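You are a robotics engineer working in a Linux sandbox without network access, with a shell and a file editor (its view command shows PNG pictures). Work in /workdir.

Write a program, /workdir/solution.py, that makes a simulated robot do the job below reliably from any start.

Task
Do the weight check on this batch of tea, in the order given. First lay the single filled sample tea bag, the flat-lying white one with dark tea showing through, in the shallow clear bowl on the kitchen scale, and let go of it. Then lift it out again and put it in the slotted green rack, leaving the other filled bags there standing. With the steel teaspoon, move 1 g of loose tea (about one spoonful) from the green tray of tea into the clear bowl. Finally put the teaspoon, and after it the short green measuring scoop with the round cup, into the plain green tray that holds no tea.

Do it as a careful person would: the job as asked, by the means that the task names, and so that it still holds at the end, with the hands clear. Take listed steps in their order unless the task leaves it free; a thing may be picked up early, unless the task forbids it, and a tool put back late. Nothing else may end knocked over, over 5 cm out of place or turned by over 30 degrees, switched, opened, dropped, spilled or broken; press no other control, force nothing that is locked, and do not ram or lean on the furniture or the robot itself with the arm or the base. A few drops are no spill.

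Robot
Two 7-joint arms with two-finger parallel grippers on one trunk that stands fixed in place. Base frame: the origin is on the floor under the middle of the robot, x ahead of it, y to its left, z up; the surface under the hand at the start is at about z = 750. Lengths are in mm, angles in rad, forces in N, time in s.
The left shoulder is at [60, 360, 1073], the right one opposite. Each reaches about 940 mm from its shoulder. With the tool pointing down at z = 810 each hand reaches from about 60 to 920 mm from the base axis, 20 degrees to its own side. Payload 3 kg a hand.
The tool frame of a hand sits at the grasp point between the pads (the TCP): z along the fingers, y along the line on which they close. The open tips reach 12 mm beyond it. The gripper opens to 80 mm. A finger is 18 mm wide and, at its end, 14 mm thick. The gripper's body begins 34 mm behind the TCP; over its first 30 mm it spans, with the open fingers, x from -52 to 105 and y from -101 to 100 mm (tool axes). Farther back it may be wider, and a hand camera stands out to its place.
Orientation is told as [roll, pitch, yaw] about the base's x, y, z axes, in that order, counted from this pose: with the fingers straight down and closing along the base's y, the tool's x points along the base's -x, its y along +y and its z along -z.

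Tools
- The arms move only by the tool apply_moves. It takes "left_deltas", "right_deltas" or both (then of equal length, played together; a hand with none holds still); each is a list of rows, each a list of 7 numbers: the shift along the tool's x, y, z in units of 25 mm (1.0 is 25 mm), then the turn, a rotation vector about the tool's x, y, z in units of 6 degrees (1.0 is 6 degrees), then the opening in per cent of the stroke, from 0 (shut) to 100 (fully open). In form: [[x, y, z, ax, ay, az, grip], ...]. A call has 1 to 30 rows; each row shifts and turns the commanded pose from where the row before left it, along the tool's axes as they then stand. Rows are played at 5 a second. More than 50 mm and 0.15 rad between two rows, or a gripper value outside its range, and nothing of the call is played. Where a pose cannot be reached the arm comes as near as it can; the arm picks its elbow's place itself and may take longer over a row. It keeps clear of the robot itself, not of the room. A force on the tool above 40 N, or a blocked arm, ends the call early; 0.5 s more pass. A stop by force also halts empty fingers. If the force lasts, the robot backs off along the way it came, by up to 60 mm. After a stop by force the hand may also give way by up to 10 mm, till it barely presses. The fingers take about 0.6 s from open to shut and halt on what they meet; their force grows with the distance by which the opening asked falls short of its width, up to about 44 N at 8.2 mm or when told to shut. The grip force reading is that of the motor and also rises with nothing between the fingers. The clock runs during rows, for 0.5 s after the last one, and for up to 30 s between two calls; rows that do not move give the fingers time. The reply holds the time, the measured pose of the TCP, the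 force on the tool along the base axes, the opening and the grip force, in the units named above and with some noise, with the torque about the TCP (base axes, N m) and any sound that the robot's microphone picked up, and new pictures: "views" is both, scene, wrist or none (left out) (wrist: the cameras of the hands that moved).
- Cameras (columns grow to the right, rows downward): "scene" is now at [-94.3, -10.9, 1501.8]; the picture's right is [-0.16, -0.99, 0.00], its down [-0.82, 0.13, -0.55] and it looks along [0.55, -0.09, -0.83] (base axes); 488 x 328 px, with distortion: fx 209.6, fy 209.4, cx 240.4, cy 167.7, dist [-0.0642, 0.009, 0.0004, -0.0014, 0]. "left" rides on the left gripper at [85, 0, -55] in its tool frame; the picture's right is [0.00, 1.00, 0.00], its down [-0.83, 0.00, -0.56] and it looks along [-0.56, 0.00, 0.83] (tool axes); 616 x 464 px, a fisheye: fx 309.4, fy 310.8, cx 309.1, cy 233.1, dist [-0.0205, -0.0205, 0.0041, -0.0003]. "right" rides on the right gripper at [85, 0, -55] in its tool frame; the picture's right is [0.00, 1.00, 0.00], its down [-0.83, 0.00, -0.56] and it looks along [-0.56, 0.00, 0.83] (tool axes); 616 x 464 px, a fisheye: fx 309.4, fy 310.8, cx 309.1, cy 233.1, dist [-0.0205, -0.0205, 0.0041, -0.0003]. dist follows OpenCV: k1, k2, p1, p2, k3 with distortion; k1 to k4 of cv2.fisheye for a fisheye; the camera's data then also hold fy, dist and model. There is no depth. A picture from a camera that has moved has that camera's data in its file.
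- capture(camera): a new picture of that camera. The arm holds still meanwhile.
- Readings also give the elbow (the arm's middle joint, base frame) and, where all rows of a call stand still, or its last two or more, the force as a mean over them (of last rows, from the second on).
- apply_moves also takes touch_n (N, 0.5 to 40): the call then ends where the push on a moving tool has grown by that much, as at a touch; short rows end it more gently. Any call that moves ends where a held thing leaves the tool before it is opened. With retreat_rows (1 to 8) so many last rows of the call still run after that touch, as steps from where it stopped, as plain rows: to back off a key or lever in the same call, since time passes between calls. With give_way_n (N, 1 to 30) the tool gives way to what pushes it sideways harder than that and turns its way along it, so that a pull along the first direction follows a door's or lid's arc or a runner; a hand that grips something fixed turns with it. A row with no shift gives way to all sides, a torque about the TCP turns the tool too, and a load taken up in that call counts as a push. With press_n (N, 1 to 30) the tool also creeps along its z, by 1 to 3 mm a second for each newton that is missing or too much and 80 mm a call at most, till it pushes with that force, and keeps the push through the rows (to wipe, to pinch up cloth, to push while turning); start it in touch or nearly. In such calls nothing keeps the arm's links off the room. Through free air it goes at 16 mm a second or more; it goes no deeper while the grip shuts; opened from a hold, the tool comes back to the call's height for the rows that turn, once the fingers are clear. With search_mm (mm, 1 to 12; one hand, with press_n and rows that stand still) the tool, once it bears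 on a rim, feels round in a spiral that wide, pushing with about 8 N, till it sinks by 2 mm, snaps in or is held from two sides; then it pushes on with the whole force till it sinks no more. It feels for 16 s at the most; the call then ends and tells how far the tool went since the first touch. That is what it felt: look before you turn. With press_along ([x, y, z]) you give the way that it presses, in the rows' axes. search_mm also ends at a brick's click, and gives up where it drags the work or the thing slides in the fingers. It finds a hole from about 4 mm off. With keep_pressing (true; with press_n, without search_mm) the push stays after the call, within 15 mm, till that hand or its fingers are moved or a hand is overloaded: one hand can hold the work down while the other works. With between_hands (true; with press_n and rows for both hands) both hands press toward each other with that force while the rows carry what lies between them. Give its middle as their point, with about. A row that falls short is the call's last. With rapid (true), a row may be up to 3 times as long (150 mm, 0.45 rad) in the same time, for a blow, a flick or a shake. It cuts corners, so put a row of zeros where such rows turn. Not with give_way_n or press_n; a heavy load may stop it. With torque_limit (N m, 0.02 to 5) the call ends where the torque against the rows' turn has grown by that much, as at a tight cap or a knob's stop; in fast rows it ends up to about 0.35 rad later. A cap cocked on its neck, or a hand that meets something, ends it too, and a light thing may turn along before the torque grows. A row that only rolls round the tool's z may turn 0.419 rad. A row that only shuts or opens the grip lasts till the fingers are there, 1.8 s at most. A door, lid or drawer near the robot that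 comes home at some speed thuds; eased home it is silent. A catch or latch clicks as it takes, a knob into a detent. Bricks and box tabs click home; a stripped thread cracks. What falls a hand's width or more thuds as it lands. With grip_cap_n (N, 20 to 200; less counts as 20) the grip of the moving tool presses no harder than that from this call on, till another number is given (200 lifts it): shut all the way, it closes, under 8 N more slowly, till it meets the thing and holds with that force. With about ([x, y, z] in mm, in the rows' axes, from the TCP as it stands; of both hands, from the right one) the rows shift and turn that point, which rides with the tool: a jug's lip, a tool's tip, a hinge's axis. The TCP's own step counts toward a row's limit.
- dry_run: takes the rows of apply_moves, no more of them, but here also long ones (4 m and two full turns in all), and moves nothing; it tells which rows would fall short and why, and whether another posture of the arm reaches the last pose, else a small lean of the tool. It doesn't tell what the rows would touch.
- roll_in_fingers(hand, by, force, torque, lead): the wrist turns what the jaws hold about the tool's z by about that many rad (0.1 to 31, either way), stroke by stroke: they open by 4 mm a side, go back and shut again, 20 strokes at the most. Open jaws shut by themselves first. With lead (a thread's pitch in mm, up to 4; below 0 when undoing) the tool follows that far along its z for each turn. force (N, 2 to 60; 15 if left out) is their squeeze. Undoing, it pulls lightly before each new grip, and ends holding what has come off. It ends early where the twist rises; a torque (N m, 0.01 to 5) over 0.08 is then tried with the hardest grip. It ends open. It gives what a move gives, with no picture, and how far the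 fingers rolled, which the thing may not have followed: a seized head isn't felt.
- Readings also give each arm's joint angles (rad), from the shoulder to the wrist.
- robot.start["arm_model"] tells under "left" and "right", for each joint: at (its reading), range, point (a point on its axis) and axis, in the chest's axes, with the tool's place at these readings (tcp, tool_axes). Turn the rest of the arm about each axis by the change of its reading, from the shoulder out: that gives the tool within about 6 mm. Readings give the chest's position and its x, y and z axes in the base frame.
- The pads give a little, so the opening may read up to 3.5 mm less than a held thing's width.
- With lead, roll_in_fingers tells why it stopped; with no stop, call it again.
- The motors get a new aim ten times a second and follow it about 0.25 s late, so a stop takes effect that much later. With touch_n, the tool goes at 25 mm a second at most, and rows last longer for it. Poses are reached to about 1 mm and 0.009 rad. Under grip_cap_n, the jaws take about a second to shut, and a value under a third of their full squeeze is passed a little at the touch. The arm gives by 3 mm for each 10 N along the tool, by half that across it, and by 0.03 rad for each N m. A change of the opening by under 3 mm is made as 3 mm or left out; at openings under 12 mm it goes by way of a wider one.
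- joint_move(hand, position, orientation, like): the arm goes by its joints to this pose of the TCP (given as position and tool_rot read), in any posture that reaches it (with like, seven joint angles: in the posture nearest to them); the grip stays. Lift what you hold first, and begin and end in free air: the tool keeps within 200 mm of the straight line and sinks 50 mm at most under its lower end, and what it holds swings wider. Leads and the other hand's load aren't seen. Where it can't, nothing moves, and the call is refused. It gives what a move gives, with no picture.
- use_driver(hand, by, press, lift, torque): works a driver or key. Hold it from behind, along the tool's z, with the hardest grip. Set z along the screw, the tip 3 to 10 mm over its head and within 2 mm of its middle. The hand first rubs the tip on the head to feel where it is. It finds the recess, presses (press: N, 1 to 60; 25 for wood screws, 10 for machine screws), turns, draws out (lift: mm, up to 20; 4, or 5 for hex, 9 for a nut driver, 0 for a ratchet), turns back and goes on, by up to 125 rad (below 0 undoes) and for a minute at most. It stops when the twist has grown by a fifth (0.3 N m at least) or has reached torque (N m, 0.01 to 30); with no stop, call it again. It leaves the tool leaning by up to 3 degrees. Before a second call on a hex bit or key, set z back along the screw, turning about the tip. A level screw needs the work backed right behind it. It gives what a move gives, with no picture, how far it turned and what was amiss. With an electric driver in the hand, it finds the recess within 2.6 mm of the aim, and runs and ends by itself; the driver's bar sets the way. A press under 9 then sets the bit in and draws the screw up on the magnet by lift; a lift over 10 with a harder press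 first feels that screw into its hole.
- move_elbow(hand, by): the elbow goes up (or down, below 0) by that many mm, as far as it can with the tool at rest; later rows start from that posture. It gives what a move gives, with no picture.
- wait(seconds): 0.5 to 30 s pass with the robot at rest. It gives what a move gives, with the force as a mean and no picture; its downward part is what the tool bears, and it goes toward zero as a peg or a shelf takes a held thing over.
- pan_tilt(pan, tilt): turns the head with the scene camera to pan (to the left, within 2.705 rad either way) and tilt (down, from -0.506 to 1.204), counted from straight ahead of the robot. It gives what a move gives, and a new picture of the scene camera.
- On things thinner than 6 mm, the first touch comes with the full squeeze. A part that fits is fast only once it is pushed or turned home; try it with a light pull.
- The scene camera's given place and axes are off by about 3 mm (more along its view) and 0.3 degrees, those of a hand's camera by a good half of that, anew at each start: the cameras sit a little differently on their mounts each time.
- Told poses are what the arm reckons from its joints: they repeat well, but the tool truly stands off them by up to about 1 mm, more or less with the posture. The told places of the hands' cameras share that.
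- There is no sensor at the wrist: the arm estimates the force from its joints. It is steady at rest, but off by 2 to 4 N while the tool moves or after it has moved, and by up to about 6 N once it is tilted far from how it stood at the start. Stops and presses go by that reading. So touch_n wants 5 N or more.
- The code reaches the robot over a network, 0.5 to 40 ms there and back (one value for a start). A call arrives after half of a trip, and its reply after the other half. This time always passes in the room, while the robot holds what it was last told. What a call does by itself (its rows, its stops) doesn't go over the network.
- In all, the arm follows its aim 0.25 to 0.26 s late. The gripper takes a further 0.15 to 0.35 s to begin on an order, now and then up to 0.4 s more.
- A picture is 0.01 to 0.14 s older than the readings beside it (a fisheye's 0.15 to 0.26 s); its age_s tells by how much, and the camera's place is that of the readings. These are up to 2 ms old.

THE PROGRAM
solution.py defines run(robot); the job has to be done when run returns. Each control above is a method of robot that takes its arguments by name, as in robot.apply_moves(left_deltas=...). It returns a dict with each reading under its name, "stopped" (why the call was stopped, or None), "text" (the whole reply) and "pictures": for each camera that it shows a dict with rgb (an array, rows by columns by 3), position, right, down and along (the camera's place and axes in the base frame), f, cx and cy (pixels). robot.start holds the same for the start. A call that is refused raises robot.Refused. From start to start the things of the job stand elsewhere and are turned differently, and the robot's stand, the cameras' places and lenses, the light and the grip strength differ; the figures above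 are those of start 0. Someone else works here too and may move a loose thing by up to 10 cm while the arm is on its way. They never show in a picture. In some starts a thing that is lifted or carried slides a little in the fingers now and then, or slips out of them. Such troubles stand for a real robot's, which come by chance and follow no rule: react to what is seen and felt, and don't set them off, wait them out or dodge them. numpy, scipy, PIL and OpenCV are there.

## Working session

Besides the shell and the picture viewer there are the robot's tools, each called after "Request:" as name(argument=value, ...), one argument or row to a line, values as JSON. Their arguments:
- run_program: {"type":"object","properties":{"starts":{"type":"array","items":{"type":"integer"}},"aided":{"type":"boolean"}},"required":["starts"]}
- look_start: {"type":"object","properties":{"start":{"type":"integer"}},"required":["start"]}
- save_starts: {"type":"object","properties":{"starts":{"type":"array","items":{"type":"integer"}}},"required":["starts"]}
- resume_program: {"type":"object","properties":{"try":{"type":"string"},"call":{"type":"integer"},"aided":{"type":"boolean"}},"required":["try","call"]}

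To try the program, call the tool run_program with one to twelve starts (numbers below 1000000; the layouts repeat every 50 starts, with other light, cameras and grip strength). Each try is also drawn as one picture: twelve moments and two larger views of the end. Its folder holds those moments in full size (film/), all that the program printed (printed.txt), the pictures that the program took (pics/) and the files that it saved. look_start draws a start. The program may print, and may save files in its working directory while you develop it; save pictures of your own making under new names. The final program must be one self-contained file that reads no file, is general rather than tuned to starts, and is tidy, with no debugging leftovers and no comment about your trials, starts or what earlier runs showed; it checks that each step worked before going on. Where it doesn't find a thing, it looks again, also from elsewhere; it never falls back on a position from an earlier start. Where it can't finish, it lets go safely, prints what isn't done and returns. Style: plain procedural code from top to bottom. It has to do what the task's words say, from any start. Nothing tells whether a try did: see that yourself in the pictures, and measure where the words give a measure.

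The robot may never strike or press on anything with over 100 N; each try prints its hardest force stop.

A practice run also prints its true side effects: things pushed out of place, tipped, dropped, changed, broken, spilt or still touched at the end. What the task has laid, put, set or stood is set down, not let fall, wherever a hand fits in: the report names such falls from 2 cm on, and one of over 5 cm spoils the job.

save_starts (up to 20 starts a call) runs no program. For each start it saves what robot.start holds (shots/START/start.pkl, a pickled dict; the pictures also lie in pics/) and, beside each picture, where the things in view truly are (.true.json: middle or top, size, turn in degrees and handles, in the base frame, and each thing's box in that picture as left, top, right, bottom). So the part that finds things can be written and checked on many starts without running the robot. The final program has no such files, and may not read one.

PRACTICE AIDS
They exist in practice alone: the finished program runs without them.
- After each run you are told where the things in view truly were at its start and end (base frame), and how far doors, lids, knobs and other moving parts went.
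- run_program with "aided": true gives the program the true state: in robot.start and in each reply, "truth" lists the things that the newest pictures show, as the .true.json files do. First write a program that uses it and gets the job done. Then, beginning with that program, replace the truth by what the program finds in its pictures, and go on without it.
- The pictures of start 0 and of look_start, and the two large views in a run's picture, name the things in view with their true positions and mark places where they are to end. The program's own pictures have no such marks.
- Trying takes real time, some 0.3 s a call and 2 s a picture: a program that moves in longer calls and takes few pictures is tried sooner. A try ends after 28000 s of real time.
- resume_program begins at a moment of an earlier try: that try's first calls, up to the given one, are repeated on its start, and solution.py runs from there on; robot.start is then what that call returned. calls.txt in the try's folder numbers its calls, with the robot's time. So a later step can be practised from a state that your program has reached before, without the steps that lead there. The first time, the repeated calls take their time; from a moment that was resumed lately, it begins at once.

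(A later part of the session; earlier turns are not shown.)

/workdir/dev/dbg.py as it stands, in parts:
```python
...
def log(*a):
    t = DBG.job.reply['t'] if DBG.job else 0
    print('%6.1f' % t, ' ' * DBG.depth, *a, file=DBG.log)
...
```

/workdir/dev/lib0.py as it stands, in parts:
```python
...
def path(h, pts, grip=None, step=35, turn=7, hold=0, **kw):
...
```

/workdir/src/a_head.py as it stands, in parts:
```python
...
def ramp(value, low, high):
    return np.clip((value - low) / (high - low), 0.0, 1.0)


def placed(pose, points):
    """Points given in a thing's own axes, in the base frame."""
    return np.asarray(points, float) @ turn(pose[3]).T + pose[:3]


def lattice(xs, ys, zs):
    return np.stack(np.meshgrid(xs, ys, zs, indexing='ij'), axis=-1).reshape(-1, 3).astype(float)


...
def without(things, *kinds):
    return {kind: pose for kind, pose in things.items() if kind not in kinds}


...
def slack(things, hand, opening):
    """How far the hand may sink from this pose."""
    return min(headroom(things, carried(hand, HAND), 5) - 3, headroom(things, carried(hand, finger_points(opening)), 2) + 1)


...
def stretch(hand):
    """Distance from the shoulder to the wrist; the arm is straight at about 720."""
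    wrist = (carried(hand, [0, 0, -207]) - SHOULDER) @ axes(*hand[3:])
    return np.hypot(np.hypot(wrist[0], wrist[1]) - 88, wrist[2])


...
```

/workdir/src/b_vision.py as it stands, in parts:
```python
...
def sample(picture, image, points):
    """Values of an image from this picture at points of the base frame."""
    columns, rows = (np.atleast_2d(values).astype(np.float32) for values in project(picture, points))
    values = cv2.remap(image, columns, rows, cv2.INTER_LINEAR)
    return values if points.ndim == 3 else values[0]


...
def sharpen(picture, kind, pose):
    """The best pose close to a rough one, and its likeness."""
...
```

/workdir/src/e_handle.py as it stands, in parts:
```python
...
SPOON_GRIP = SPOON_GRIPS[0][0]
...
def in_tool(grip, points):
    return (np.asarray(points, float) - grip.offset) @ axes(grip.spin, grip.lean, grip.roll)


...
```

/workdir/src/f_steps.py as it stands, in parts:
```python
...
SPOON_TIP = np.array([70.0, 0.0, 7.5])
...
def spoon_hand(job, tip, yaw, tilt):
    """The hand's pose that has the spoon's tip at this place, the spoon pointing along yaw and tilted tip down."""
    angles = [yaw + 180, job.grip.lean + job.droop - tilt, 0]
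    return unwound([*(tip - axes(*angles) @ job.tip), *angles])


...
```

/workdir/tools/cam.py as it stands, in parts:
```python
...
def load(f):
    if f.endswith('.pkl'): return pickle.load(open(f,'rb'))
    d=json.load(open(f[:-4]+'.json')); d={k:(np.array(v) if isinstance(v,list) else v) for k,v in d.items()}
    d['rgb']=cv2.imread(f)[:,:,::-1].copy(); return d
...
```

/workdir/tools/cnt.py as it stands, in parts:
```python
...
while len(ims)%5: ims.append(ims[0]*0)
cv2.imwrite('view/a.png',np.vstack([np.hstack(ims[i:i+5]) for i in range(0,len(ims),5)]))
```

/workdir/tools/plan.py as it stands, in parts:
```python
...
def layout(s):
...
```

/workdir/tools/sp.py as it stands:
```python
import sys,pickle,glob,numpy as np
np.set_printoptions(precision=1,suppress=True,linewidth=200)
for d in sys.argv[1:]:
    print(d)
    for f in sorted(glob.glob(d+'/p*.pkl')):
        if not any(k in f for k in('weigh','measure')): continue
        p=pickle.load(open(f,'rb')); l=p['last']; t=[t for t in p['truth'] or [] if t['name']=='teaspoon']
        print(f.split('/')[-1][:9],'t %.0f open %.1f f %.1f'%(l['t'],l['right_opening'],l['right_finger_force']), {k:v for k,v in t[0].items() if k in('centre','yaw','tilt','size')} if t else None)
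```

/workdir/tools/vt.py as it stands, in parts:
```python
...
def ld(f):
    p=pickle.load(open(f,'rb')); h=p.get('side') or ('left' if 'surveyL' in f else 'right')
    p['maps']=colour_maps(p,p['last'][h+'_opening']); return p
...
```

Request:
run_program(
  starts=[2,4,9,7],
  aided=true,
)

```text
start 2: the program ran to its end; ended at 117 s after 65 calls; force stops 0; side effects: scale bowl was pushed out of place; scale power was changed; scale power was pressed out of turn; picture: runs/013_start2/film.png
truly, at the start (base frame, mm): sample tea bag middle [590.0, 67.0, 757.0], turned -90.0 degrees; weighing bowl middle [729.0, -314.0, 801.0], turned -90.0 degrees; slotted rack middle [801.0, 265.0, 781.0], turned -90.0 degrees; teaspoon middle [551.0, -95.0, 757.0], turned 163.0 degrees; tea tray middle [802.0, -130.0, 780.0], turned -89.0 degrees; bright green tray middle [791.0, 36.0, 780.0], turned -87.0 degrees; measuring scoop middle [526.0, -337.0, 763.0], turned 128.0 degrees; tare button middle [639.0, -301.0, 772.0], slid to -0.0 (shut 0.0, open 2.0); power button middle [645.0, -281.0, 772.0], slid to -0.0 (shut 0.0, open 2.0); kitchen scale middle [706.0, -308.0, 766.0], turned -105.0 degrees; filled tea bag middle [703.0, 173.0, 825.0], turned -89.0 degrees; filled tea bag middle [723.0, 173.0, 825.0], turned -90.0 degrees; empty tea bag middle [766.0, -466.0, 797.0]; filled tea bag middle [710.0, 249.0, 825.0], turned -89.0 degrees; empty tea bag middle [676.0, -452.0, 756.0]; filled tea bag middle [740.0, 173.0, 824.0], turned -89.0 degrees
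truly, at the end (base frame, mm): sample tea bag middle [590.0, 67.0, 757.0], turned -90.0 degrees; weighing bowl middle [864.0, -284.0, 769.0], turned -134.0 degrees; slotted rack middle [801.0, 265.0, 781.0], turned -90.0 degrees; teaspoon middle [551.0, -95.0, 757.0], turned 163.0 degrees; tea tray middle [802.0, -130.0, 780.0], turned -89.0 degrees; bright green tray middle [791.0, 36.0, 780.0], turned -87.0 degrees; measuring scoop middle [526.0, -337.0, 763.0], turned 128.0 degrees; tare button middle [639.0, -301.0, 772.0], slid to -0.0 (shut 0.0, open 2.0); power button middle [645.0, -281.0, 772.0], slid to -0.0 (shut 0.0, open 2.0); kitchen scale middle [706.0, -308.0, 766.0], turned -105.0 degrees; empty tea bag middle [677.0, -457.0, 758.0]; empty tea bag middle [687.0, -467.0, 757.0]; pink basket middle [747.0, -463.0, 786.0], turned -91.0 degrees; empty tea bag middle [766.0, -466.0, 798.0]; bag bundle middle [795.0, -465.0, 798.0], turned -91.0 degrees
truly, parts that move: tare button slides from 0 (shut) to 2 (open) mm: -0 at the start, -0 to -0 on the way, -0 at the end; power button slides from 0 (shut) to 2 (open) mm: -0 at the start, -0 to 1.3 on the way, -0 at the end
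tea in the bowl: about 8.88 g
done

start 4: the program ran to its end; ended at 116 s after 63 calls; force stops 0; side effects: scale bowl was pushed out of place; scale power was changed; scale power was pressed out of turn; picture: runs/013_start4/film.png
truly, at the start (base frame, mm): sample tea bag middle [540.0, 17.0, 757.0], turned -90.0 degrees; weighing bowl middle [679.0, -364.0, 801.0], turned -90.0 degrees; slotted rack middle [751.0, 215.0, 781.0], turned -90.0 degrees; teaspoon middle [505.0, -115.0, 757.0], turned 3.0 degrees; tea tray middle [752.0, -180.0, 780.0], turned -88.0 degrees; bright green tray middle [741.0, -14.0, 780.0], turned -87.0 degrees; measuring scoop middle [479.0, -360.0, 763.0], turned 37.0 degrees; filled tea bag middle [653.0, 123.0, 825.0], turned -89.0 degrees; filled tea bag middle [673.0, 124.0, 825.0], turned -90.0 degrees; filled tea bag middle [660.0, 200.0, 825.0], turned -89.0 degrees; filled tea bag middle [690.0, 123.0, 824.0], turned -89.0 degrees; filled tea bag middle [677.0, 199.0, 826.0], turned -91.0 degrees; filled tea bag middle [707.0, 122.0, 826.0], turned -90.0 degrees; filled tea bag middle [697.0, 199.0, 824.0], turned -89.0 degrees; filled tea bag middle [728.0, 123.0, 825.0], turned -91.0 degrees; filled tea bag middle [715.0, 197.0, 825.0], turned -89.0 degrees
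truly, at the end (base frame, mm): sample tea bag middle [540.0, 17.0, 757.0], turned -90.0 degrees; weighing bowl middle [772.0, -340.0, 785.0], turned -132.0 degrees; slotted rack middle [751.0, 215.0, 781.0], turned -90.0 degrees; teaspoon middle [505.0, -115.0, 757.0], turned 2.0 degrees; tea tray middle [752.0, -180.0, 780.0], turned -88.0 degrees; bright green tray middle [741.0, -14.0, 780.0], turned -87.0 degrees; measuring scoop middle [479.0, -360.0, 763.0], turned 37.0 degrees; power button middle [595.0, -331.0, 772.0], slid to -0.0 (shut 0.0, open 2.0); tare button middle [589.0, -351.0, 772.0], slid to -0.0 (shut 0.0, open 2.0); kitchen scale middle [656.0, -358.0, 766.0], turned -105.0 degrees; empty tea bag middle [627.0, -507.0, 758.0]; empty tea bag middle [637.0, -517.0, 757.0]; pink basket middle [697.0, -513.0, 786.0], turned -91.0 degrees; empty tea bag middle [716.0, -516.0, 797.0]; bag bundle middle [745.0, -514.0, 798.0], turned -91.0 degrees; filled tea bag middle [667.0, 274.0, 826.0], turned -89.0 degrees
truly, parts that move: tare button slides from 0 (shut) to 2 (open) mm: -0 at the start, -0 to -0 on the way, -0 at the end; power button slides from 0 (shut) to 2 (open) mm: -0 at the start, -0 to 1.3 on the way, -0 at the end
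tea in the bowl: about 6.69 g
done

start 9: the program ran to its end; ended at 866 s after 584 calls; force stops 0; side effects: scale power was changed; scale power was pressed out of turn; teaspoon was dropped, not set down; teaspoon was let fall 6 cm into its place; picture: runs/013_start9/film.png
truly, at the start (base frame, mm): sample tea bag middle [540.0, 67.0, 757.0], turned -90.0 degrees; weighing bowl middle [679.0, -314.0, 801.0], turned -90.0 degrees; slotted rack middle [751.0, 265.0, 781.0], turned -90.0 degrees; teaspoon middle [465.0, -55.0, 757.0], turned -98.0 degrees; tea tray middle [752.0, -130.0, 780.0], turned -89.0 degrees; bright green tray middle [741.0, 36.0, 780.0], turned -87.0 degrees; measuring scoop middle [482.0, -243.0, 763.0], turned -68.0 degrees; power button middle [595.0, -281.0, 772.0], slid to -0.0 (shut 0.0, open 2.0); tare button middle [589.0, -301.0, 772.0], slid to -0.0 (shut 0.0, open 2.0); kitchen scale middle [656.0, -308.0, 766.0], turned -105.0 degrees; filled tea bag middle [653.0, 173.0, 825.0], turned -89.0 degrees; filled tea bag middle [673.0, 173.0, 825.0], turned -90.0 degrees; empty tea bag middle [626.0, -452.0, 756.0]; filled tea bag middle [690.0, 173.0, 824.0], turned -89.0 degrees; empty tea bag middle [627.0, -457.0, 758.0]; empty tea bag middle [626.0, -463.0, 755.0]
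truly, at the end (base frame, mm): sample tea bag middle [540.0, 67.0, 757.0], turned -90.0 degrees; weighing bowl middle [681.0, -309.0, 801.0], turned -106.0 degrees; slotted rack middle [751.0, 265.0, 781.0], turned -90.0 degrees; teaspoon middle [627.0, -133.0, 807.0], turned 1.0 degrees; tea tray middle [752.0, -130.0, 780.0], turned -89.0 degrees; bright green tray middle [741.0, 36.0, 780.0], turned -87.0 degrees; measuring scoop middle [482.0, -243.0, 763.0], turned -68.0 degrees; tare button middle [589.0, -301.0, 772.0], slid to -0.0 (shut 0.0, open 2.0); power button middle [595.0, -281.0, 772.0], slid to -0.0 (shut 0.0, open 2.0); kitchen scale middle [656.0, -308.0, 766.0], turned -105.0 degrees; empty tea bag middle [626.0, -453.0, 756.0]; empty tea bag middle [627.0, -457.0, 758.0]; empty tea bag middle [637.0, -467.0, 757.0]; pink basket middle [697.0, -463.0, 786.0], turned -91.0 degrees; empty tea bag middle [715.0, -466.0, 798.0]; bag bundle middle [745.0, -464.0, 798.0], turned -91.0 degrees
truly, parts that move: power button slides from 0 (shut) to 2 (open) mm: -0 at the start, -0 to 0.1 on the way, -0 at the end; tare button slides from 0 (shut) to 2 (open) mm: -0 at the start, -0 to -0 on the way, -0 at the end
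dose_tea: stopped in row 3 (right hand): the held thing left the tool; the commanded pose is now the measured one
dose_tea: the spoon cannot be found
dose_tea: the spoon cannot be found
dose_tea: the spoon cannot be found
dose_tea: the spoon cannot be found
dose_tea: the spoon cannot be found
not done: spoon 1 g of tea into the bowl; put the teaspoon in the plain tray; put the scoop in the plain tray

start 7: the program ran to its end; ended at 142 s after 82 calls; force stops 0; side effects: scale bowl was pushed out of place; scale power was changed; scale power was pressed out of turn; picture: runs/013_start7/film.png
truly, at the start (base frame, mm): sample tea bag middle [490.0, 67.0, 757.0], turned -90.0 degrees; weighing bowl middle [629.0, -314.0, 801.0], turned -90.0 degrees; slotted rack middle [701.0, 265.0, 781.0], turned -90.0 degrees; teaspoon middle [504.0, -53.0, 757.0], turned 88.0 degrees; tea tray middle [702.0, -130.0, 780.0], turned -88.0 degrees; bright green tray middle [691.0, 36.0, 780.0], turned -87.0 degrees; measuring scoop middle [451.0, -335.0, 763.0], turned 69.0 degrees; filled tea bag middle [640.0, 173.0, 824.0], turned -89.0 degrees; filled tea bag middle [657.0, 172.0, 826.0], turned -90.0 degrees; filled tea bag middle [623.0, 174.0, 825.0], turned -90.0 degrees; filled tea bag middle [678.0, 173.0, 825.0], turned -91.0 degrees; filled tea bag middle [603.0, 173.0, 825.0], turned -89.0 degrees; filled tea bag middle [695.0, 173.0, 825.0], turned -90.0 degrees; filled tea bag middle [647.0, 249.0, 824.0], turned -89.0 degrees; filled tea bag middle [627.0, 249.0, 826.0], turned -91.0 degrees; filled tea bag middle [717.0, 174.0, 824.0], turned -91.0 degrees
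truly, at the end (base frame, mm): sample tea bag middle [490.0, 67.0, 757.0], turned -90.0 degrees; weighing bowl middle [770.0, -294.0, 769.0], turned -154.0 degrees; slotted rack middle [701.0, 265.0, 781.0], turned -90.0 degrees; teaspoon middle [473.0, -54.0, 757.0], turned 46.0 degrees; tea tray middle [702.0, -130.0, 780.0], turned -88.0 degrees; bright green tray middle [691.0, 36.0, 780.0], turned -87.0 degrees; measuring scoop middle [451.0, -335.0, 763.0], turned 69.0 degrees; tare button middle [539.0, -301.0, 772.0], slid to -0.0 (shut 0.0, open 2.0); power button middle [545.0, -281.0, 772.0], slid to -0.0 (shut 0.0, open 2.0); kitchen scale middle [606.0, -308.0, 766.0], turned -105.0 degrees; empty tea bag middle [576.0, -453.0, 756.0]; empty tea bag middle [577.0, -457.0, 758.0]; empty tea bag middle [587.0, -467.0, 757.0]; empty tea bag middle [666.0, -466.0, 797.0]; pink basket middle [647.0, -463.0, 786.0], turned -91.0 degrees; bag bundle middle [695.0, -464.0, 798.0], turned -91.0 degrees
truly, parts that move: tare button slides from 0 (shut) to 2 (open) mm: -0 at the start, -0 to -0 on the way, -0 at the end; power button slides from 0 (shut) to 2 (open) mm: -0 at the start, -0 to 1.5 on the way, -0 at the end
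tea in the bowl: about 9.87 g
done
```

```bash
cd /workdir && cut -c1-190 runs/013_start9/log.txt | sed -n 3,75p; grep -n "def tool" -A4 dev/lib0.py
```

```text
  53.4  persist take_stock -> True 
  60.3   move [[np.float64(595.0423672605132), np.float64(-253.35122191730557), 783, 180, 30, 0]] -> stopped in row 5 (right hand): the force on the tool changed by as muc hand [ 594.9 -253.
  61.5  persist lay_bag_in_bowl -> True 
  61.5  persist put_bag_in_rack -> True 
  67.9   spot pic tea tray [ 744.6 -128.4  750.     1.2] 130 -> ([ 748.7 -129.9  750.     1.4] 0.26) p8 err [-3.3  0.1  0.4] tilt 0
  71.0   spot pic plain tray [742.4  38.5 750.    3.5] 130 -> ([741.2  37.7 750.    2.9] 0.18) p9 err [ 0.2  1.7 -0.1] tilt 0
  74.4   spot pic spoon [465.7 -52.2 750.  -97.7] 130 -> ([465.3 -55.1 750.  -97.5] 0.21) p10 err [ 0.3 -0.1  0.5] tilt 0
  74.4   choose_grip spoon .. -> grip([-15.   0.  16.] spin 180 lean 20 roll 0) 
  74.4     choose_grip spoon .. -> grip([-15.   0.  16.] spin 180 lean 20 roll 0) 
  78.4     spot pic spoon [465.3 -55.1 750.  -97.5] 120 -> ([465.8 -55.  750.  -97.5] 0.19) p11 err [0.8 0.  0.5] tilt 0
  78.4    approach spoon .. -> grip([-15.   0.  16.] spin 180 lean 20 roll 0) hand [467.9 -40.3 820.8  82.6  20.    0.1] open 30.5 f 0 elbow [ 240. -242. 1319.]
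  83.5    move [array([467.8, -40.1, 762. ,  82.5,  20. ,   0. ])] -> stopped in row 7 (right hand): the force on the tool changed by as muc hand [468.1 -39.7 763.8  82.1  20.    0. ] F [-0.
  88.0   pick_up spoon .. -> None hand [468.2 -39.5 795.2  81.9  19.9  -0.5] open 6.2 f 34 elbow [ 251. -235. 1306.]
  92.2   measure_spoon -> [ 2.3  0.2 -4.9] p12 truetilt 1 mytilt 0.7 open 6.2
  95.2   weigh_by_eye -> 0.00 clumps 0.0 p13
  99.8   DISPLAY p14 0.00
 109.1   dig 0 82 -> None 
 116.8   pour bowl (0 -15) 1.44 23.20 -> None 
 119.9   weigh_by_eye -> 0.14 clumps 1.5 p15
 124.5   DISPLAY p16 0.14
 133.1   pour bowl (0 15) 1.44 34.61 -> None 
 136.0   weigh_by_eye -> 0.24 clumps 2.6 p17
 140.7   DISPLAY p18 0.24
 149.8   pour bowl (-20 0) 1.44 39.16 -> None 
 152.5   weigh_by_eye -> 0.25 clumps 2.7 p19
 160.0   pour bowl (15 0) 1.44 43.66 -> None 
 163.0   weigh_by_eye -> 0.48 clumps 5.2 p20
 167.8   DISPLAY p21 0.48
 177.6   pour bowl (0 -15) 1.44 46.78 -> None 
 180.6   weigh_by_eye -> 0.49 clumps 5.3 p22
 188.7   pour bowl (0 15) 1.44 49.82 -> None 
 191.6   weigh_by_eye -> 0.48 clumps 5.2 p23
 199.8   pour bowl (-20 0) 1.44 52.93 -> None 
 202.5   weigh_by_eye -> 0.73 clumps 7.9 p24
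 207.2   DISPLAY p25 0.73
 217.7   pour bowl (15 0) 1.44 56.49 -> None 
 220.7   weigh_by_eye -> 0.85 clumps 9.2 p26
 225.6   DISPLAY p27 0.85
 236.3   pour bowl (0 -15) 1.44 58 -> None 
 239.4   weigh_by_eye -> 0.85 clumps 9.1 p28
 247.6   pour tea tray (-70 0) 1.44 66 -> None 
 249.6   measure_spoon -> [6.1 0.5 3.1] p29 truetilt 1 mytilt 0.4 open 5.9
 258.4   dig -30 68 -> None 
 264.9   pour bowl (0 -15) 1.44 13.30 -> None 
 268.0   weigh_by_eye -> 0.86 clumps 9.3 p30
 273.7   pour bowl (0 15) 1.44 16.60 -> None 
 276.6   weigh_by_eye -> 0.83 clumps 8.9 p31
 282.6   pour bowl (-20 0) 1.44 19.90 -> None 
 285.2   weigh_by_eye -> 0.84 clumps 9.0 p32
 291.3   pour bowl (15 0) 1.44 23.20 -> None 
 294.4   weigh_by_eye -> 0.83 clumps 8.9 p33
 301.0   pour bowl (0 -15) 1.44 26.50 -> None 
 304.1   weigh_by_eye -> 0.85 clumps 9.1 p34
 310.9   pour bowl (0 15) 1.44 29.80 -> None 
 313.8   weigh_by_eye -> 0.86 clumps 9.2 p35
 320.6   pour bowl (-20 0) 1.44 31.30 -> None 
 323.3   weigh_by_eye -> 0.84 clumps 9.1 p36
 330.2   pour bowl (15 0) 1.44 32.80 -> None 
 333.2   weigh_by_eye -> 0.85 clumps 9.1 p37
 340.7   pour bowl (0 -15) 1.44 34.30 -> None 
 343.8   weigh_by_eye -> 0.83 clumps 9.0 p38
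 350.9   pour bowl (0 15) 1.44 35.80 -> None 
 353.7   weigh_by_eye -> 0.84 clumps 9.0 p39
 361.0   pour bowl (-20 0) 1.44 37.30 -> None 
 363.6   weigh_by_eye -> 0.86 clumps 9.3 p40
 370.7   pour bowl (15 0) 1.44 38.80 -> None 
 373.8   weigh_by_eye -> 0.85 clumps 9.2 p41
 381.4   pour bowl (0 -15) 1.44 40.30 -> None 
 384.5   weigh_by_eye -> 0.85 clumps 9.1 p42
 392.1   pour bowl (0 15) 1.44 41.80 -> None 
 395.0   weigh_by_eye -> 0.85 clumps 9.2 p43
 402.6   pour bowl (-20 0) 1.44 43.30 -> None 
 405.2   weigh_by_eye -> 1.00 clumps 10.8 p44
9:def tool(yaw=0, pitch=0, roll=0): return rz(yaw) @ ry(pitch) @ rx(roll) @ DOWN
10-def init(robot):
11-    S.robot = robot; S.last = robot.start; S.n = 0
12-    S.cmd = {h: pose(h) for h in ('left', 'right')}
13-    S.grip = {h: min(100, S.last[h + '_opening'] / 0.8) for h in ('left', 'right')}
```

View /workdir/runs/013_start9/film.png

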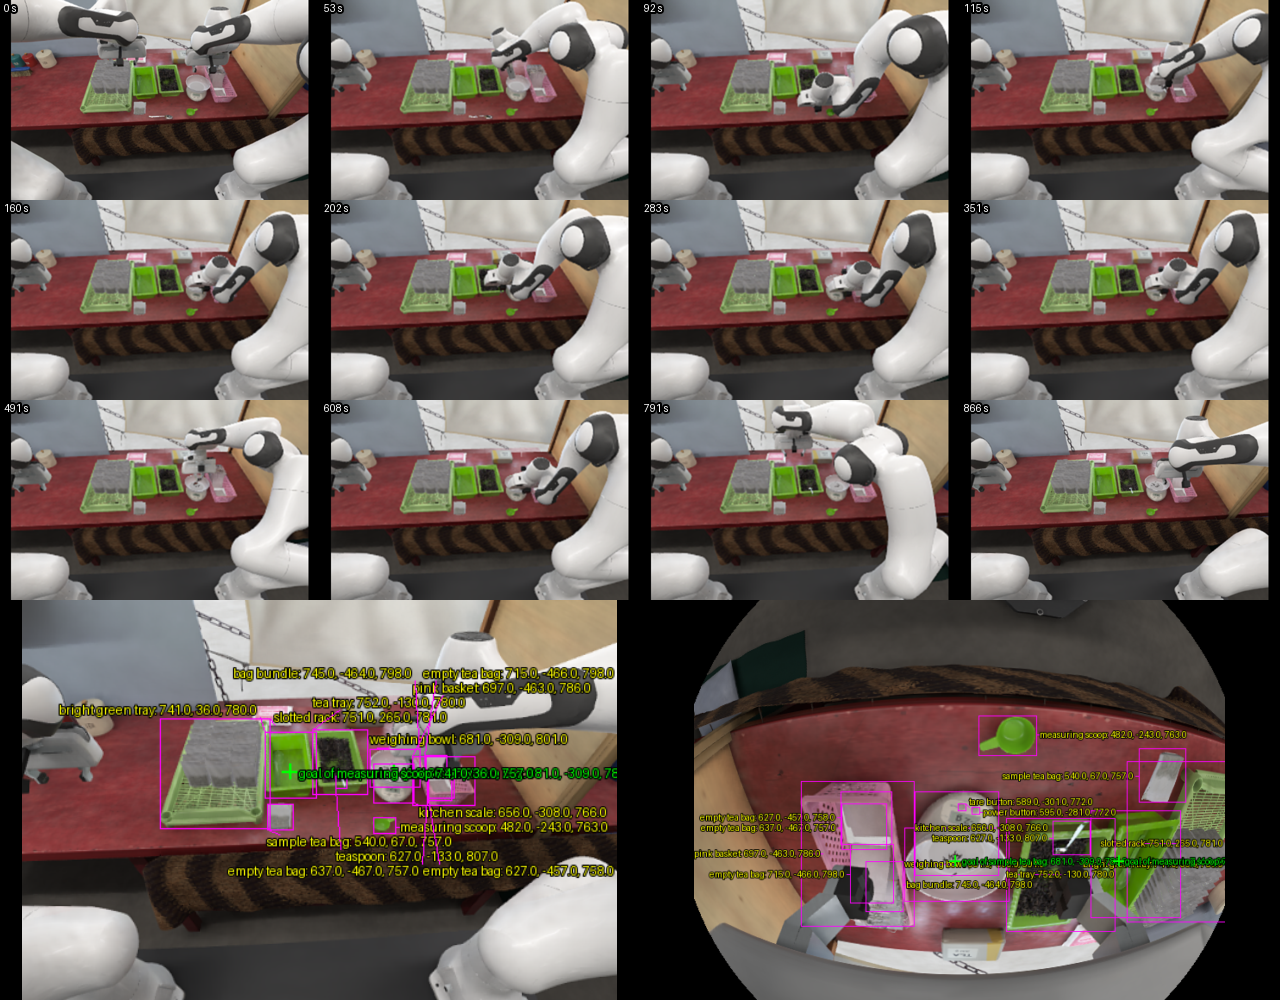

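```bash
cd /workdir && cut -c1-260 runs/013_start9/log.txt | sed -n '76,$p' | grep -v "pour bowl" | head -40; python3 tools/sp.py runs/013_start9 | cut -c1-140 | awk 'NR%3==0' | sed 's/.size.*14.0], //'
```

```text
 409.9   DISPLAY p45 1.00
 422.5   weigh_by_eye -> 0.99 clumps 10.7 p46
 433.5   weigh_by_eye -> 1.01 clumps 10.8 p47
 444.0   weigh_by_eye -> 1.16 clumps 12.5 p48
 448.7   DISPLAY p49 1.16
 461.2   weigh_by_eye -> 1.14 clumps 12.3 p50
 472.7   weigh_by_eye -> 1.15 clumps 12.4 p51
 484.6   weigh_by_eye -> 1.14 clumps 12.3 p52
 496.1   weigh_by_eye -> 1.28 clumps 13.7 p53
 500.8   DISPLAY p54 1.28
 513.6   weigh_by_eye -> 1.59 clumps 17.0 p55
 518.5   DISPLAY p56 1.59
 528.3   pour tea tray (-70 0) 1.44 66 -> None 
 530.3   measure_spoon -> [15.1  0.3 -9.8] p57 truetilt 3 mytilt -0.4 open 6.8
 539.4   dig 30 68 -> None 
 549.7   weigh_by_eye -> 1.60 clumps 17.2 p58
 558.4   weigh_by_eye -> 1.59 clumps 17.1 p59
 567.3   weigh_by_eye -> 1.58 clumps 17.0 p60
 576.5   weigh_by_eye -> 1.60 clumps 17.2 p61
 586.1   weigh_by_eye -> 1.58 clumps 17.0 p62
 595.8   weigh_by_eye -> 1.58 clumps 16.9 p63
 605.6   weigh_by_eye -> 1.60 clumps 17.2 p64
 615.7   weigh_by_eye -> 1.77 clumps 19.0 p65
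 620.5   DISPLAY p66 1.77
 628.6    move [array([ 583.6, -135.1,  842.3,  181.4,    6.3,    0. ]), array([ 578.3, -135.2,  850.3,  181.4,   24.3,    0. ])] -> stopped in row 3 (right hand): the held thing left the tool; the comma hand [ 630.2 -135.   885.4  181.5  -32.9    0. ] F [-0.4
 628.6   pour tea tray (-70 0) 1.44 66 !! Mishap('stopped in row 3 (right hand): the held thing left the tool; the commanded pose is now the measured one')
 631.0   recover -> None hand [ 630.  -134.9  885.7  181.5  -32.8   -0.1] open 30.0 f 0 elbow [ 344. -337. 1232.]
 637.7   spot pic tea tray [ 748.7 -129.9  750.     1.4] 130 -> ([ 753.3 -129.9  750.     1.1] 0.26) p67 err [1.3 0.1 0.1] tilt 0
 640.9   spot pic plain tray [741.2  37.7 750.    2.9] 130 -> ([741.5  37.4 750.    2.9] 0.18) p68 err [ 0.5  1.4 -0.1] tilt 0
 643.9   spot pic spoon [ 626.3 -135.   792.     1.5] 130 -> ([ 609.5 -132.1  750.    -1.3] -0.16) p69 err [-13.5   1.9  -1.3] tilt 27
 677.4   survey ['spoon'] !! Mishap('the spoon cannot be found')
 682.4   recover -> None hand [ 479.8 -449.3  959.    -0.3   14.9   -0.1] open 79.9 f 0 elbow [ 123. -377. 1393.]
 686.2   spot pic tea tray [ 753.3 -129.9  750.     1.1] 130 -> ([ 753.  -130.2  750.     1.1] 0.26) p81 err [ 1.  -0.2  0.1] tilt 0
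 689.5   spot pic plain tray [741.5  37.4 750.    2.9] 130 -> ([741.1  37.6 750.    3.1] 0.18) p82 err [0.1 1.6 0.1] tilt 0
 725.4   survey ['spoon'] !! Mishap('the spoon cannot be found')
 730.3   recover -> None hand [ 480.  -450.4  959.6    0.2   14.8    0. ] open 79.9 f 0 elbow [ 123. -377. 1393.]
 734.1   spot pic tea tray [ 753.  -130.2  750.     1.1] 130 -> ([ 752.8 -129.6  750.     1.3] 0.25) p94 err [0.8 0.4 0.3] tilt 0
 737.1   spot pic plain tray [741.1  37.6 750.    3.1] 130 -> ([741.   37.4 750.    2.9] 0.18) p95 err [ 0.   1.4 -0.1] tilt 0
 770.0   survey ['spoon'] !! Mishap('the spoon cannot be found')
 774.8   recover -> None hand [ 480.2 -449.2  960.3    0.1   14.9    0.1] open 79.9 f 0 elbow [ 122. -380. 1393.]
p013_weig t 95 open 6.2 f 33.6 {'centre': [630.0, -182.0, 856.0], 'yaw': 1.0, 'tilt': 5}
p019_weig t 152 open 5.9 f 33.7 {'centre': [632.0, -183.0, 855.0], 'yaw': 1.0, 'tilt': 5}
p023_weig t 192 open 5.9 f 33.9 {'centre': [633.0, -182.0, 855.0], 'yaw': 1.0, 'tilt': 5}
p028_weig t 239 open 5.9 f 33.8 {'centre': [634.0, -182.0, 856.0], 'yaw': 1.0, 'tilt': 5}
p031_weig t 277 open 5.9 f 33.6 {'centre': [631.0, -181.0, 855.0], 'yaw': 1.0, 'tilt': 6}
p034_weig t 304 open 5.9 f 33.6 {'centre': [633.0, -182.0, 854.0], 'yaw': 1.0, 'tilt': 6}
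p037_weig t 333 open 5.9 f 33.9 {'centre': [633.0, -181.0, 853.0], 'yaw': 1.0, 'tilt': 5}
p040_weig t 364 open 6.2 f 33.7 {'centre': [634.0, -182.0, 855.0], 'yaw': 1.0, 'tilt': 6}
p043_weig t 395 open 6.2 f 33.9 {'centre': [635.0, -182.0, 855.0], 'yaw': 1.0, 'tilt': 6}
p047_weig t 434 open 6.5 f 33.8 {'centre': [636.0, -181.0, 855.0], 'yaw': 1.0, 'tilt': 6}
p051_weig t 473 open 6.5 f 33.7 {'centre': [636.0, -181.0, 854.0], 'yaw': 2.0, 'tilt': 6}
p055_weig t 514 open 6.5 f 33.9 {'centre': [638.0, -181.0, 855.0], 'yaw': 1.0, 'tilt': 6}
p059_weig t 558 open 6.8 f 33.7 {'centre': [630.0, -185.0, 852.0], 'yaw': 1.0, 'tilt': 5}
p062_weig t 586 open 6.8 f 34.0 {'centre': [632.0, -185.0, 853.0], 'yaw': 1.0, 'tilt': 5}
p065_weig t 616 open 6.8 f 34.2 {'centre': [633.0, -184.0, 852.0], 'yaw': 1.0, 'tilt': 4}
```

```bash
cd /workdir
cat > tools/disp.py <<'E'
import sys; sys.path.insert(0,'tools')
from vt import *
import re
ims=[]
for d in sys.argv[1:]:
  g=dict(re.findall(r'DISPLAY p(\d+) (\S+)',open(d+'/log.txt').read()))
  for f in sorted(glob.glob(d+'/*display*')):
    p=ld(f); b=p['things']['bowl']
    xs=np.arange(-95,-45,0.3); ys=np.arange(50,-20,-0.3)
    P=lattice(xs[::-1],ys,[26]).reshape(len(xs),len(ys),3)+b[:3]
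    im=sample(p,p['rgb'],P)[...,::-1].copy(); im=cv2.normalize(im,None,-100,300,cv2.NORM_MINMAX,cv2.CV_32F).clip(0,255).astype(np.uint8)
    cv2.putText(im,d[-2:]+' '+g[str(int(f.split('/')[-1][1:4]))],(2,14),0,0.55,(0,0,255),2); ims.append(im)
while len(ims)%7: ims.append(ims[0]*0)
cv2.imwrite('view/a.png',np.vstack([np.hstack(ims[i:i+7]) for i in range(0,len(ims),7)]))
E
python3 tools/disp.py runs/013_start9; cp view/a.png view/b.png;  python3 tools/cnt.py runs/013_start9/p0{17,20,24,26,44,48,53,55,65}*weigh*
```

```text
(no output)
```

View /workdir/view/b.png

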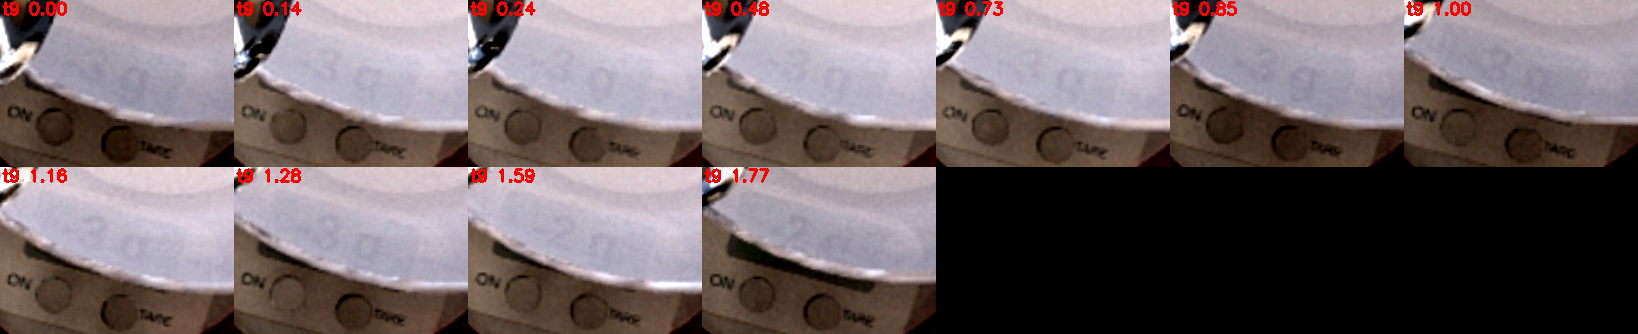

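View /workdir/view/a.png

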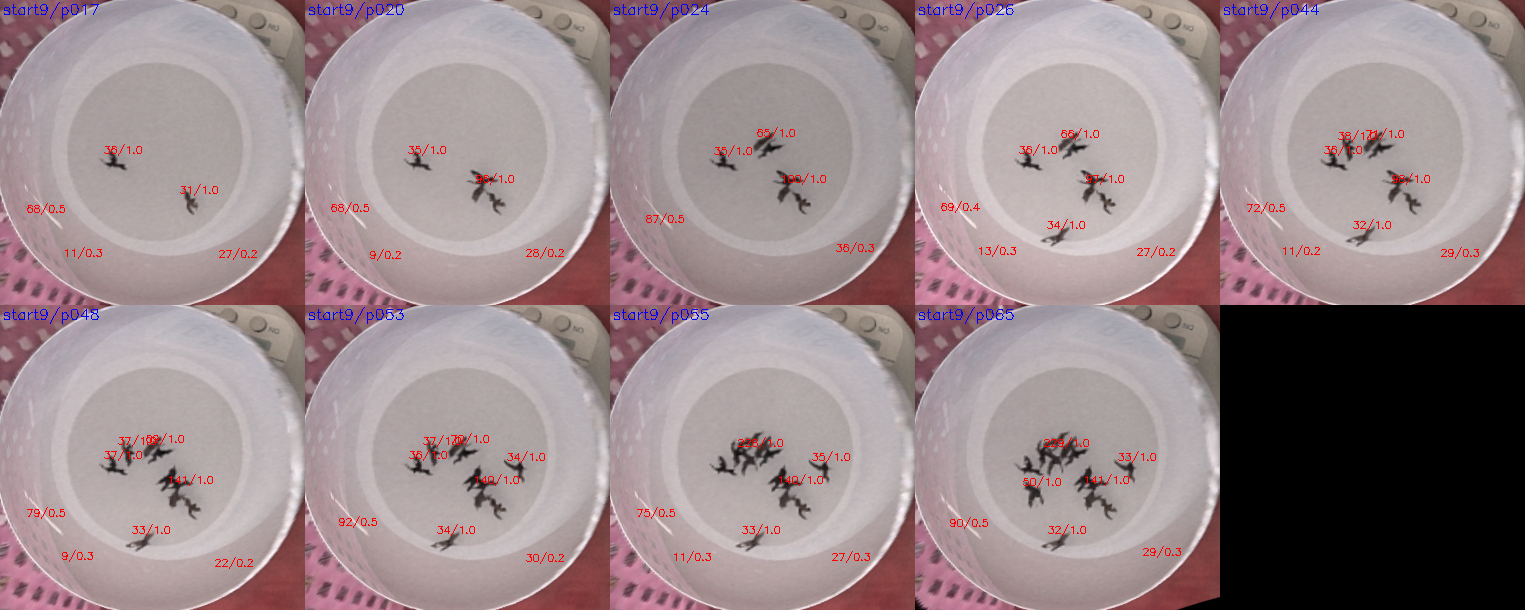

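```bash
cd /workdir && cat > tools/cov.py <<'E'
import sys; sys.path.insert(0,'tools')
from vt import *
def rect(p,step=0.5):
    b,sc=sharpen(p,'bowl',p['things']['bowl'])
    steps = np.arange(-76, 76.1, step)
    points = lattice(steps, steps, [0]).reshape(len(steps), len(steps), 3)
    radius = np.hypot(points[..., 0], points[..., 1])
    points[..., 2] = np.interp(radius, [45, 60, 70, 79], [37, 44, 55, 70])
    return sample(p, p['rgb'].mean(axis=2).astype(np.float32), points + b[:3]),radius,sc
def measures(f):
    p=ld(f); light,radius,sc=rect(p)
    blank = cv2.medianBlur(cv2.morphologyEx(light, cv2.MORPH_CLOSE, np.ones((45, 45))).astype(np.uint8), 21) + 1.0
    darkness = ramp(light / blank, 0.85, 0.4) * (radius < 72)
    _, blobs = cv2.connectedComponents((darkness > 0.1).astype(np.uint8))
    m=np.isin(blobs,np.unique(blobs[darkness > 0.75])); md=cv2.dilate(m.astype(np.uint8),np.ones((7,7)))>0
    w=(~md).astype(np.float32)*(radius<60); bl=cv2.GaussianBlur(light*w,(0,0),10)/(cv2.GaussianBlur(w,(0,0),10)+1e-9)
    r=light/np.maximum(bl,1); lo=np.percentile(r[m],5) if m.any() else 0
    return dict(old=(darkness*m).sum()/4,lin=((1-r)*md).sum()/4,norm=((1-r)*md).sum()/4/(1-lo),g2=((1-r**2.2)*md).sum()/4,half=((r<(1+lo)/2)&md).sum()/4),lo,np.median(bl[radius<40]),sc
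if __name__=='__main__':
  for d,L in {'013_start9':{17:2,20:4,24:6,26:7,44:8,48:9,53:10,55:13,65:14},'012_start7':{25:2,41:4,43:12},'012_start1':{23:1,25:3,29:5,31:9},'012_start0':{27:4}}.items():
    for i,n in L.items():
        M,lo,bl,sc=measures(glob.glob(f'runs/{d}/p{i:03d}*')[0]); print(d,i,n,' '.join('%s %.1f'%(k,v/n) for k,v in M.items()),'lo %.2f blank %.0f bowl %.2f'%(lo,bl,sc))
E
python3 tools/cov.py; python3 - <<'E'
import pickle,glob,cv2,numpy as np
ims=[]
for f in ['013_start9/p053','013_start9/p065','012_start7/p043','012_start1/p031','012_start0/p027']:
    im=pickle.load(open(glob.glob('runs/'+f+'*')[0],'rb'))['rgb'][100:270,450:580,::-1]; ims.append(cv2.resize(im,None,fx=3,fy=3,interpolation=cv2.INTER_CUBIC))
cv2.imwrite('view/a.png',np.hstack(ims))
E
```

```text
013_start9 17 2 old 33.3 lin 26.8 norm 33.3 g2 42.3 half 30.4 lo 0.19 blank 164 bowl 0.79
013_start9 20 4 old 32.9 lin 26.0 norm 33.6 g2 40.8 half 30.3 lo 0.22 blank 169 bowl 0.78
013_start9 24 6 old 33.4 lin 26.0 norm 32.3 g2 39.9 half 29.8 lo 0.20 blank 151 bowl 0.80
013_start9 26 7 old 33.4 lin 25.9 norm 32.5 g2 40.1 half 30.0 lo 0.20 blank 183 bowl 0.78
013_start9 44 8 old 34.4 lin 26.6 norm 34.0 g2 41.3 half 31.5 lo 0.22 blank 170 bowl 0.80
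013_start9 48 9 old 35.3 lin 27.2 norm 33.4 g2 41.5 half 31.4 lo 0.19 blank 173 bowl 0.79
013_start9 53 10 old 35.0 lin 27.2 norm 33.4 g2 41.5 half 31.2 lo 0.19 blank 168 bowl 0.80
013_start9 55 13 old 33.4 lin 26.0 norm 31.8 g2 39.4 half 30.5 lo 0.18 blank 170 bowl 0.79
013_start9 65 14 old 34.7 lin 26.7 norm 33.5 g2 40.6 half 31.5 lo 0.20 blank 164 bowl 0.82
012_start7 25 2 old 28.5 lin 23.7 norm 33.0 g2 38.9 half 27.6 lo 0.28 blank 175 bowl 0.75
012_start7 41 4 old 31.1 lin 25.9 norm 35.2 g2 42.3 half 28.6 lo 0.26 blank 171 bowl 0.75
012_start7 43 12 old 30.8 lin 25.5 norm 34.0 g2 41.2 half 28.8 lo 0.25 blank 149 bowl 0.77
012_start1 23 1 old 29.4 lin 24.9 norm 30.9 g2 39.8 half 26.2 lo 0.19 blank 172 bowl 0.75
012_start1 25 3 old 29.5 lin 25.4 norm 33.5 g2 41.8 half 27.4 lo 0.24 blank 182 bowl 0.74
012_start1 29 5 old 28.2 lin 24.3 norm 32.9 g2 40.2 half 26.4 lo 0.26 blank 188 bowl 0.74
012_start1 31 9 old 29.2 lin 25.0 norm 35.2 g2 41.6 half 28.5 lo 0.29 blank 176 bowl 0.72
012_start0 27 4 old 33.1 lin 25.3 norm 33.1 g2 39.9 half 30.7 lo 0.24 blank 175 bowl 0.71
```

View /workdir/view/a.png

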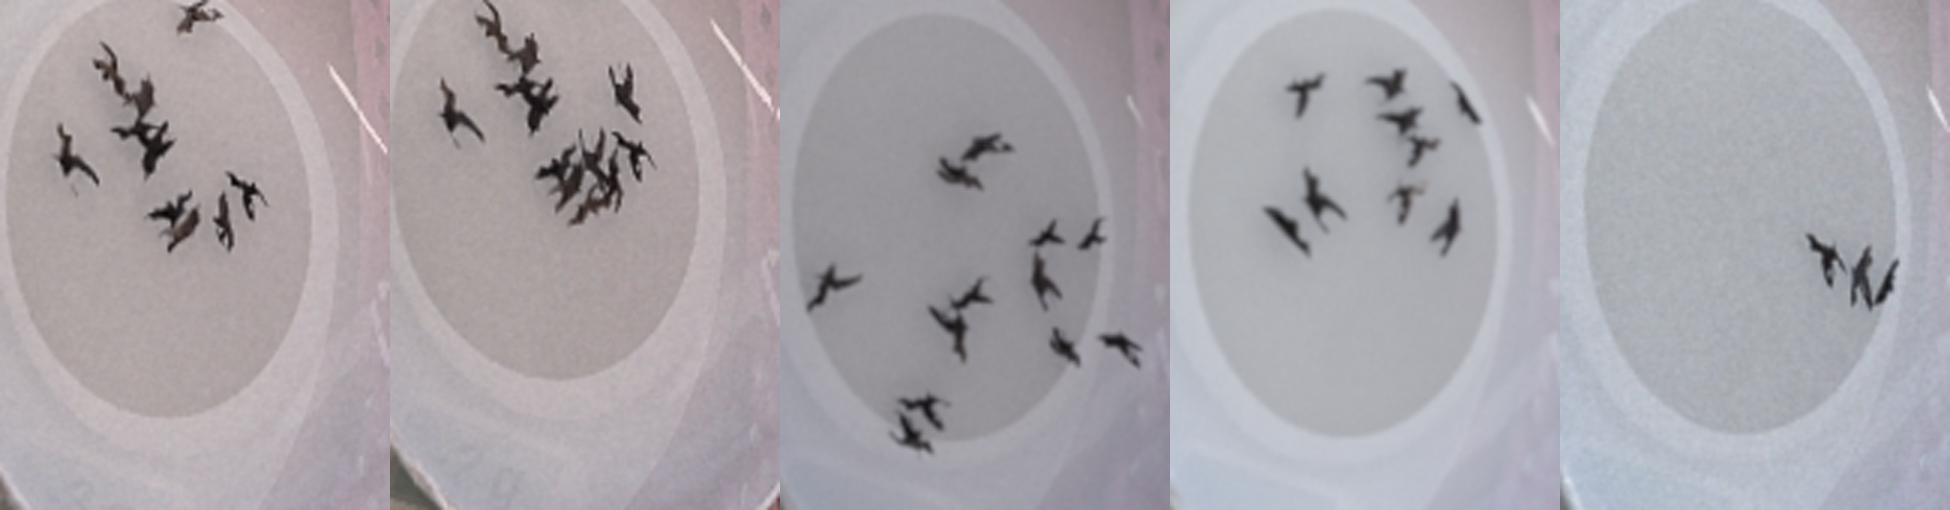

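```bash
cd /workdir && cat > /tmp/st.py <<'E'
import sys; sys.argv=['x']; sys.path.insert(0,'tools')
from plan import *
for s in (1,2,0,7,3):
    th=layout(s); job=SimpleNamespace(things=without(th,'spoon','bag'),grip=SPOON_GRIP,tip=in_tool(SPOON_GRIP,SPOON_TIP),droop=0)
    print(s,th['bowl'],[[ (int(stretch(h)),int(slack(job.things,h,6))) for h in [spoon_hand(job,placed(th['bowl'],[x,y,54]),1,t) for x,y in((15,0),(0,-15),(-20,0))]] for t in (50,58,64)])
    print('   tray',[[ (int(stretch(h)),int(slack(job.things,h,6))) for h in [spoon_hand(job,placed(th['tea tray'],[x,0,54]),y,66) for x in(-40,-70,-90)]] for y in (0,-30,-60)])
    print('   dig',[(int(stretch(h)),int(slack(job.things,h,6))) for h in [spoon_hand(job,placed(th['tea tray'],[x,l,20.5]),1,t) for x,l,t in((33,0,20),(82,0,12),(100,0,12),(100,30,12),(100,-30,12))]])
E
python3 /tmp/st.py
```

```text
1 [ 729. -264.  750.    0.] [[(669, 44), (653, 40), (635, 40)], [(710, 44), (693, 28), (675, 28)], [(740, 37), (724, 29), (706, 20)]]
   tray [[(806, 44), (777, 44), (758, 44)], [(761, 26), (732, 26), (712, 26)], [(697, 26), (667, 26), (648, 26)]]
   dig [(666, 4), (684, -7), (701, -7), (711, -7), (691, -7)]
2 [ 729. -314.  750.    0.] [[(665, 44), (649, 40), (630, 40)], [(706, 44), (690, 28), (671, 28)], [(736, 37), (720, 29), (701, 20)]]
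   tray [[(792, 44), (763, 44), (743, 44)], [(751, 26), (721, 26), (701, 26)], [(688, 26), (658, 26), (639, 26)]]
   dig [(649, 4), (667, -7), (684, -7), (693, -7), (677, -7)]
0 [ 679. -264.  750.    0.] [[(620, 44), (603, 40), (585, 40)], [(660, 44), (644, 28), (626, 28)], [(691, 37), (674, 29), (656, 20)]]
   tray [[(758, 44), (729, 44), (710, 44)], [(712, 26), (683, 26), (663, 26)], [(648, 26), (618, 26), (599, 26)]]
   dig [(620, 4), (638, -7), (655, -7), (666, -7), (645, -7)]
7 [ 629. -314.  750.    0.] [[(565, 44), (549, 40), (530, 40)], [(606, 44), (590, 28), (571, 28)], [(636, 37), (620, 29), (601, 20)]]
   tray [[(695, 44), (666, 44), (647, 44)], [(652, 26), (623, 26), (603, 26)], [(589, 26), (560, 26), (540, 26)]]
   dig [(555, 4), (574, -7), (591, -7), (601, -7), (582, -7)]
3 [ 629. -314.  750.    0.] [[(565, 44), (549, 40), (530, 40)], [(606, 44), (590, 28), (571, 28)], [(636, 37), (620, 29), (601, 20)]]
   tray [[(695, 44), (666, 44), (647, 44)], [(652, 26), (623, 26), (603, 26)], [(589, 26), (560, 26), (540, 26)]]
   dig [(555, 4), (574, -7), (591, -7), (601, -7), (582, -7)]
```

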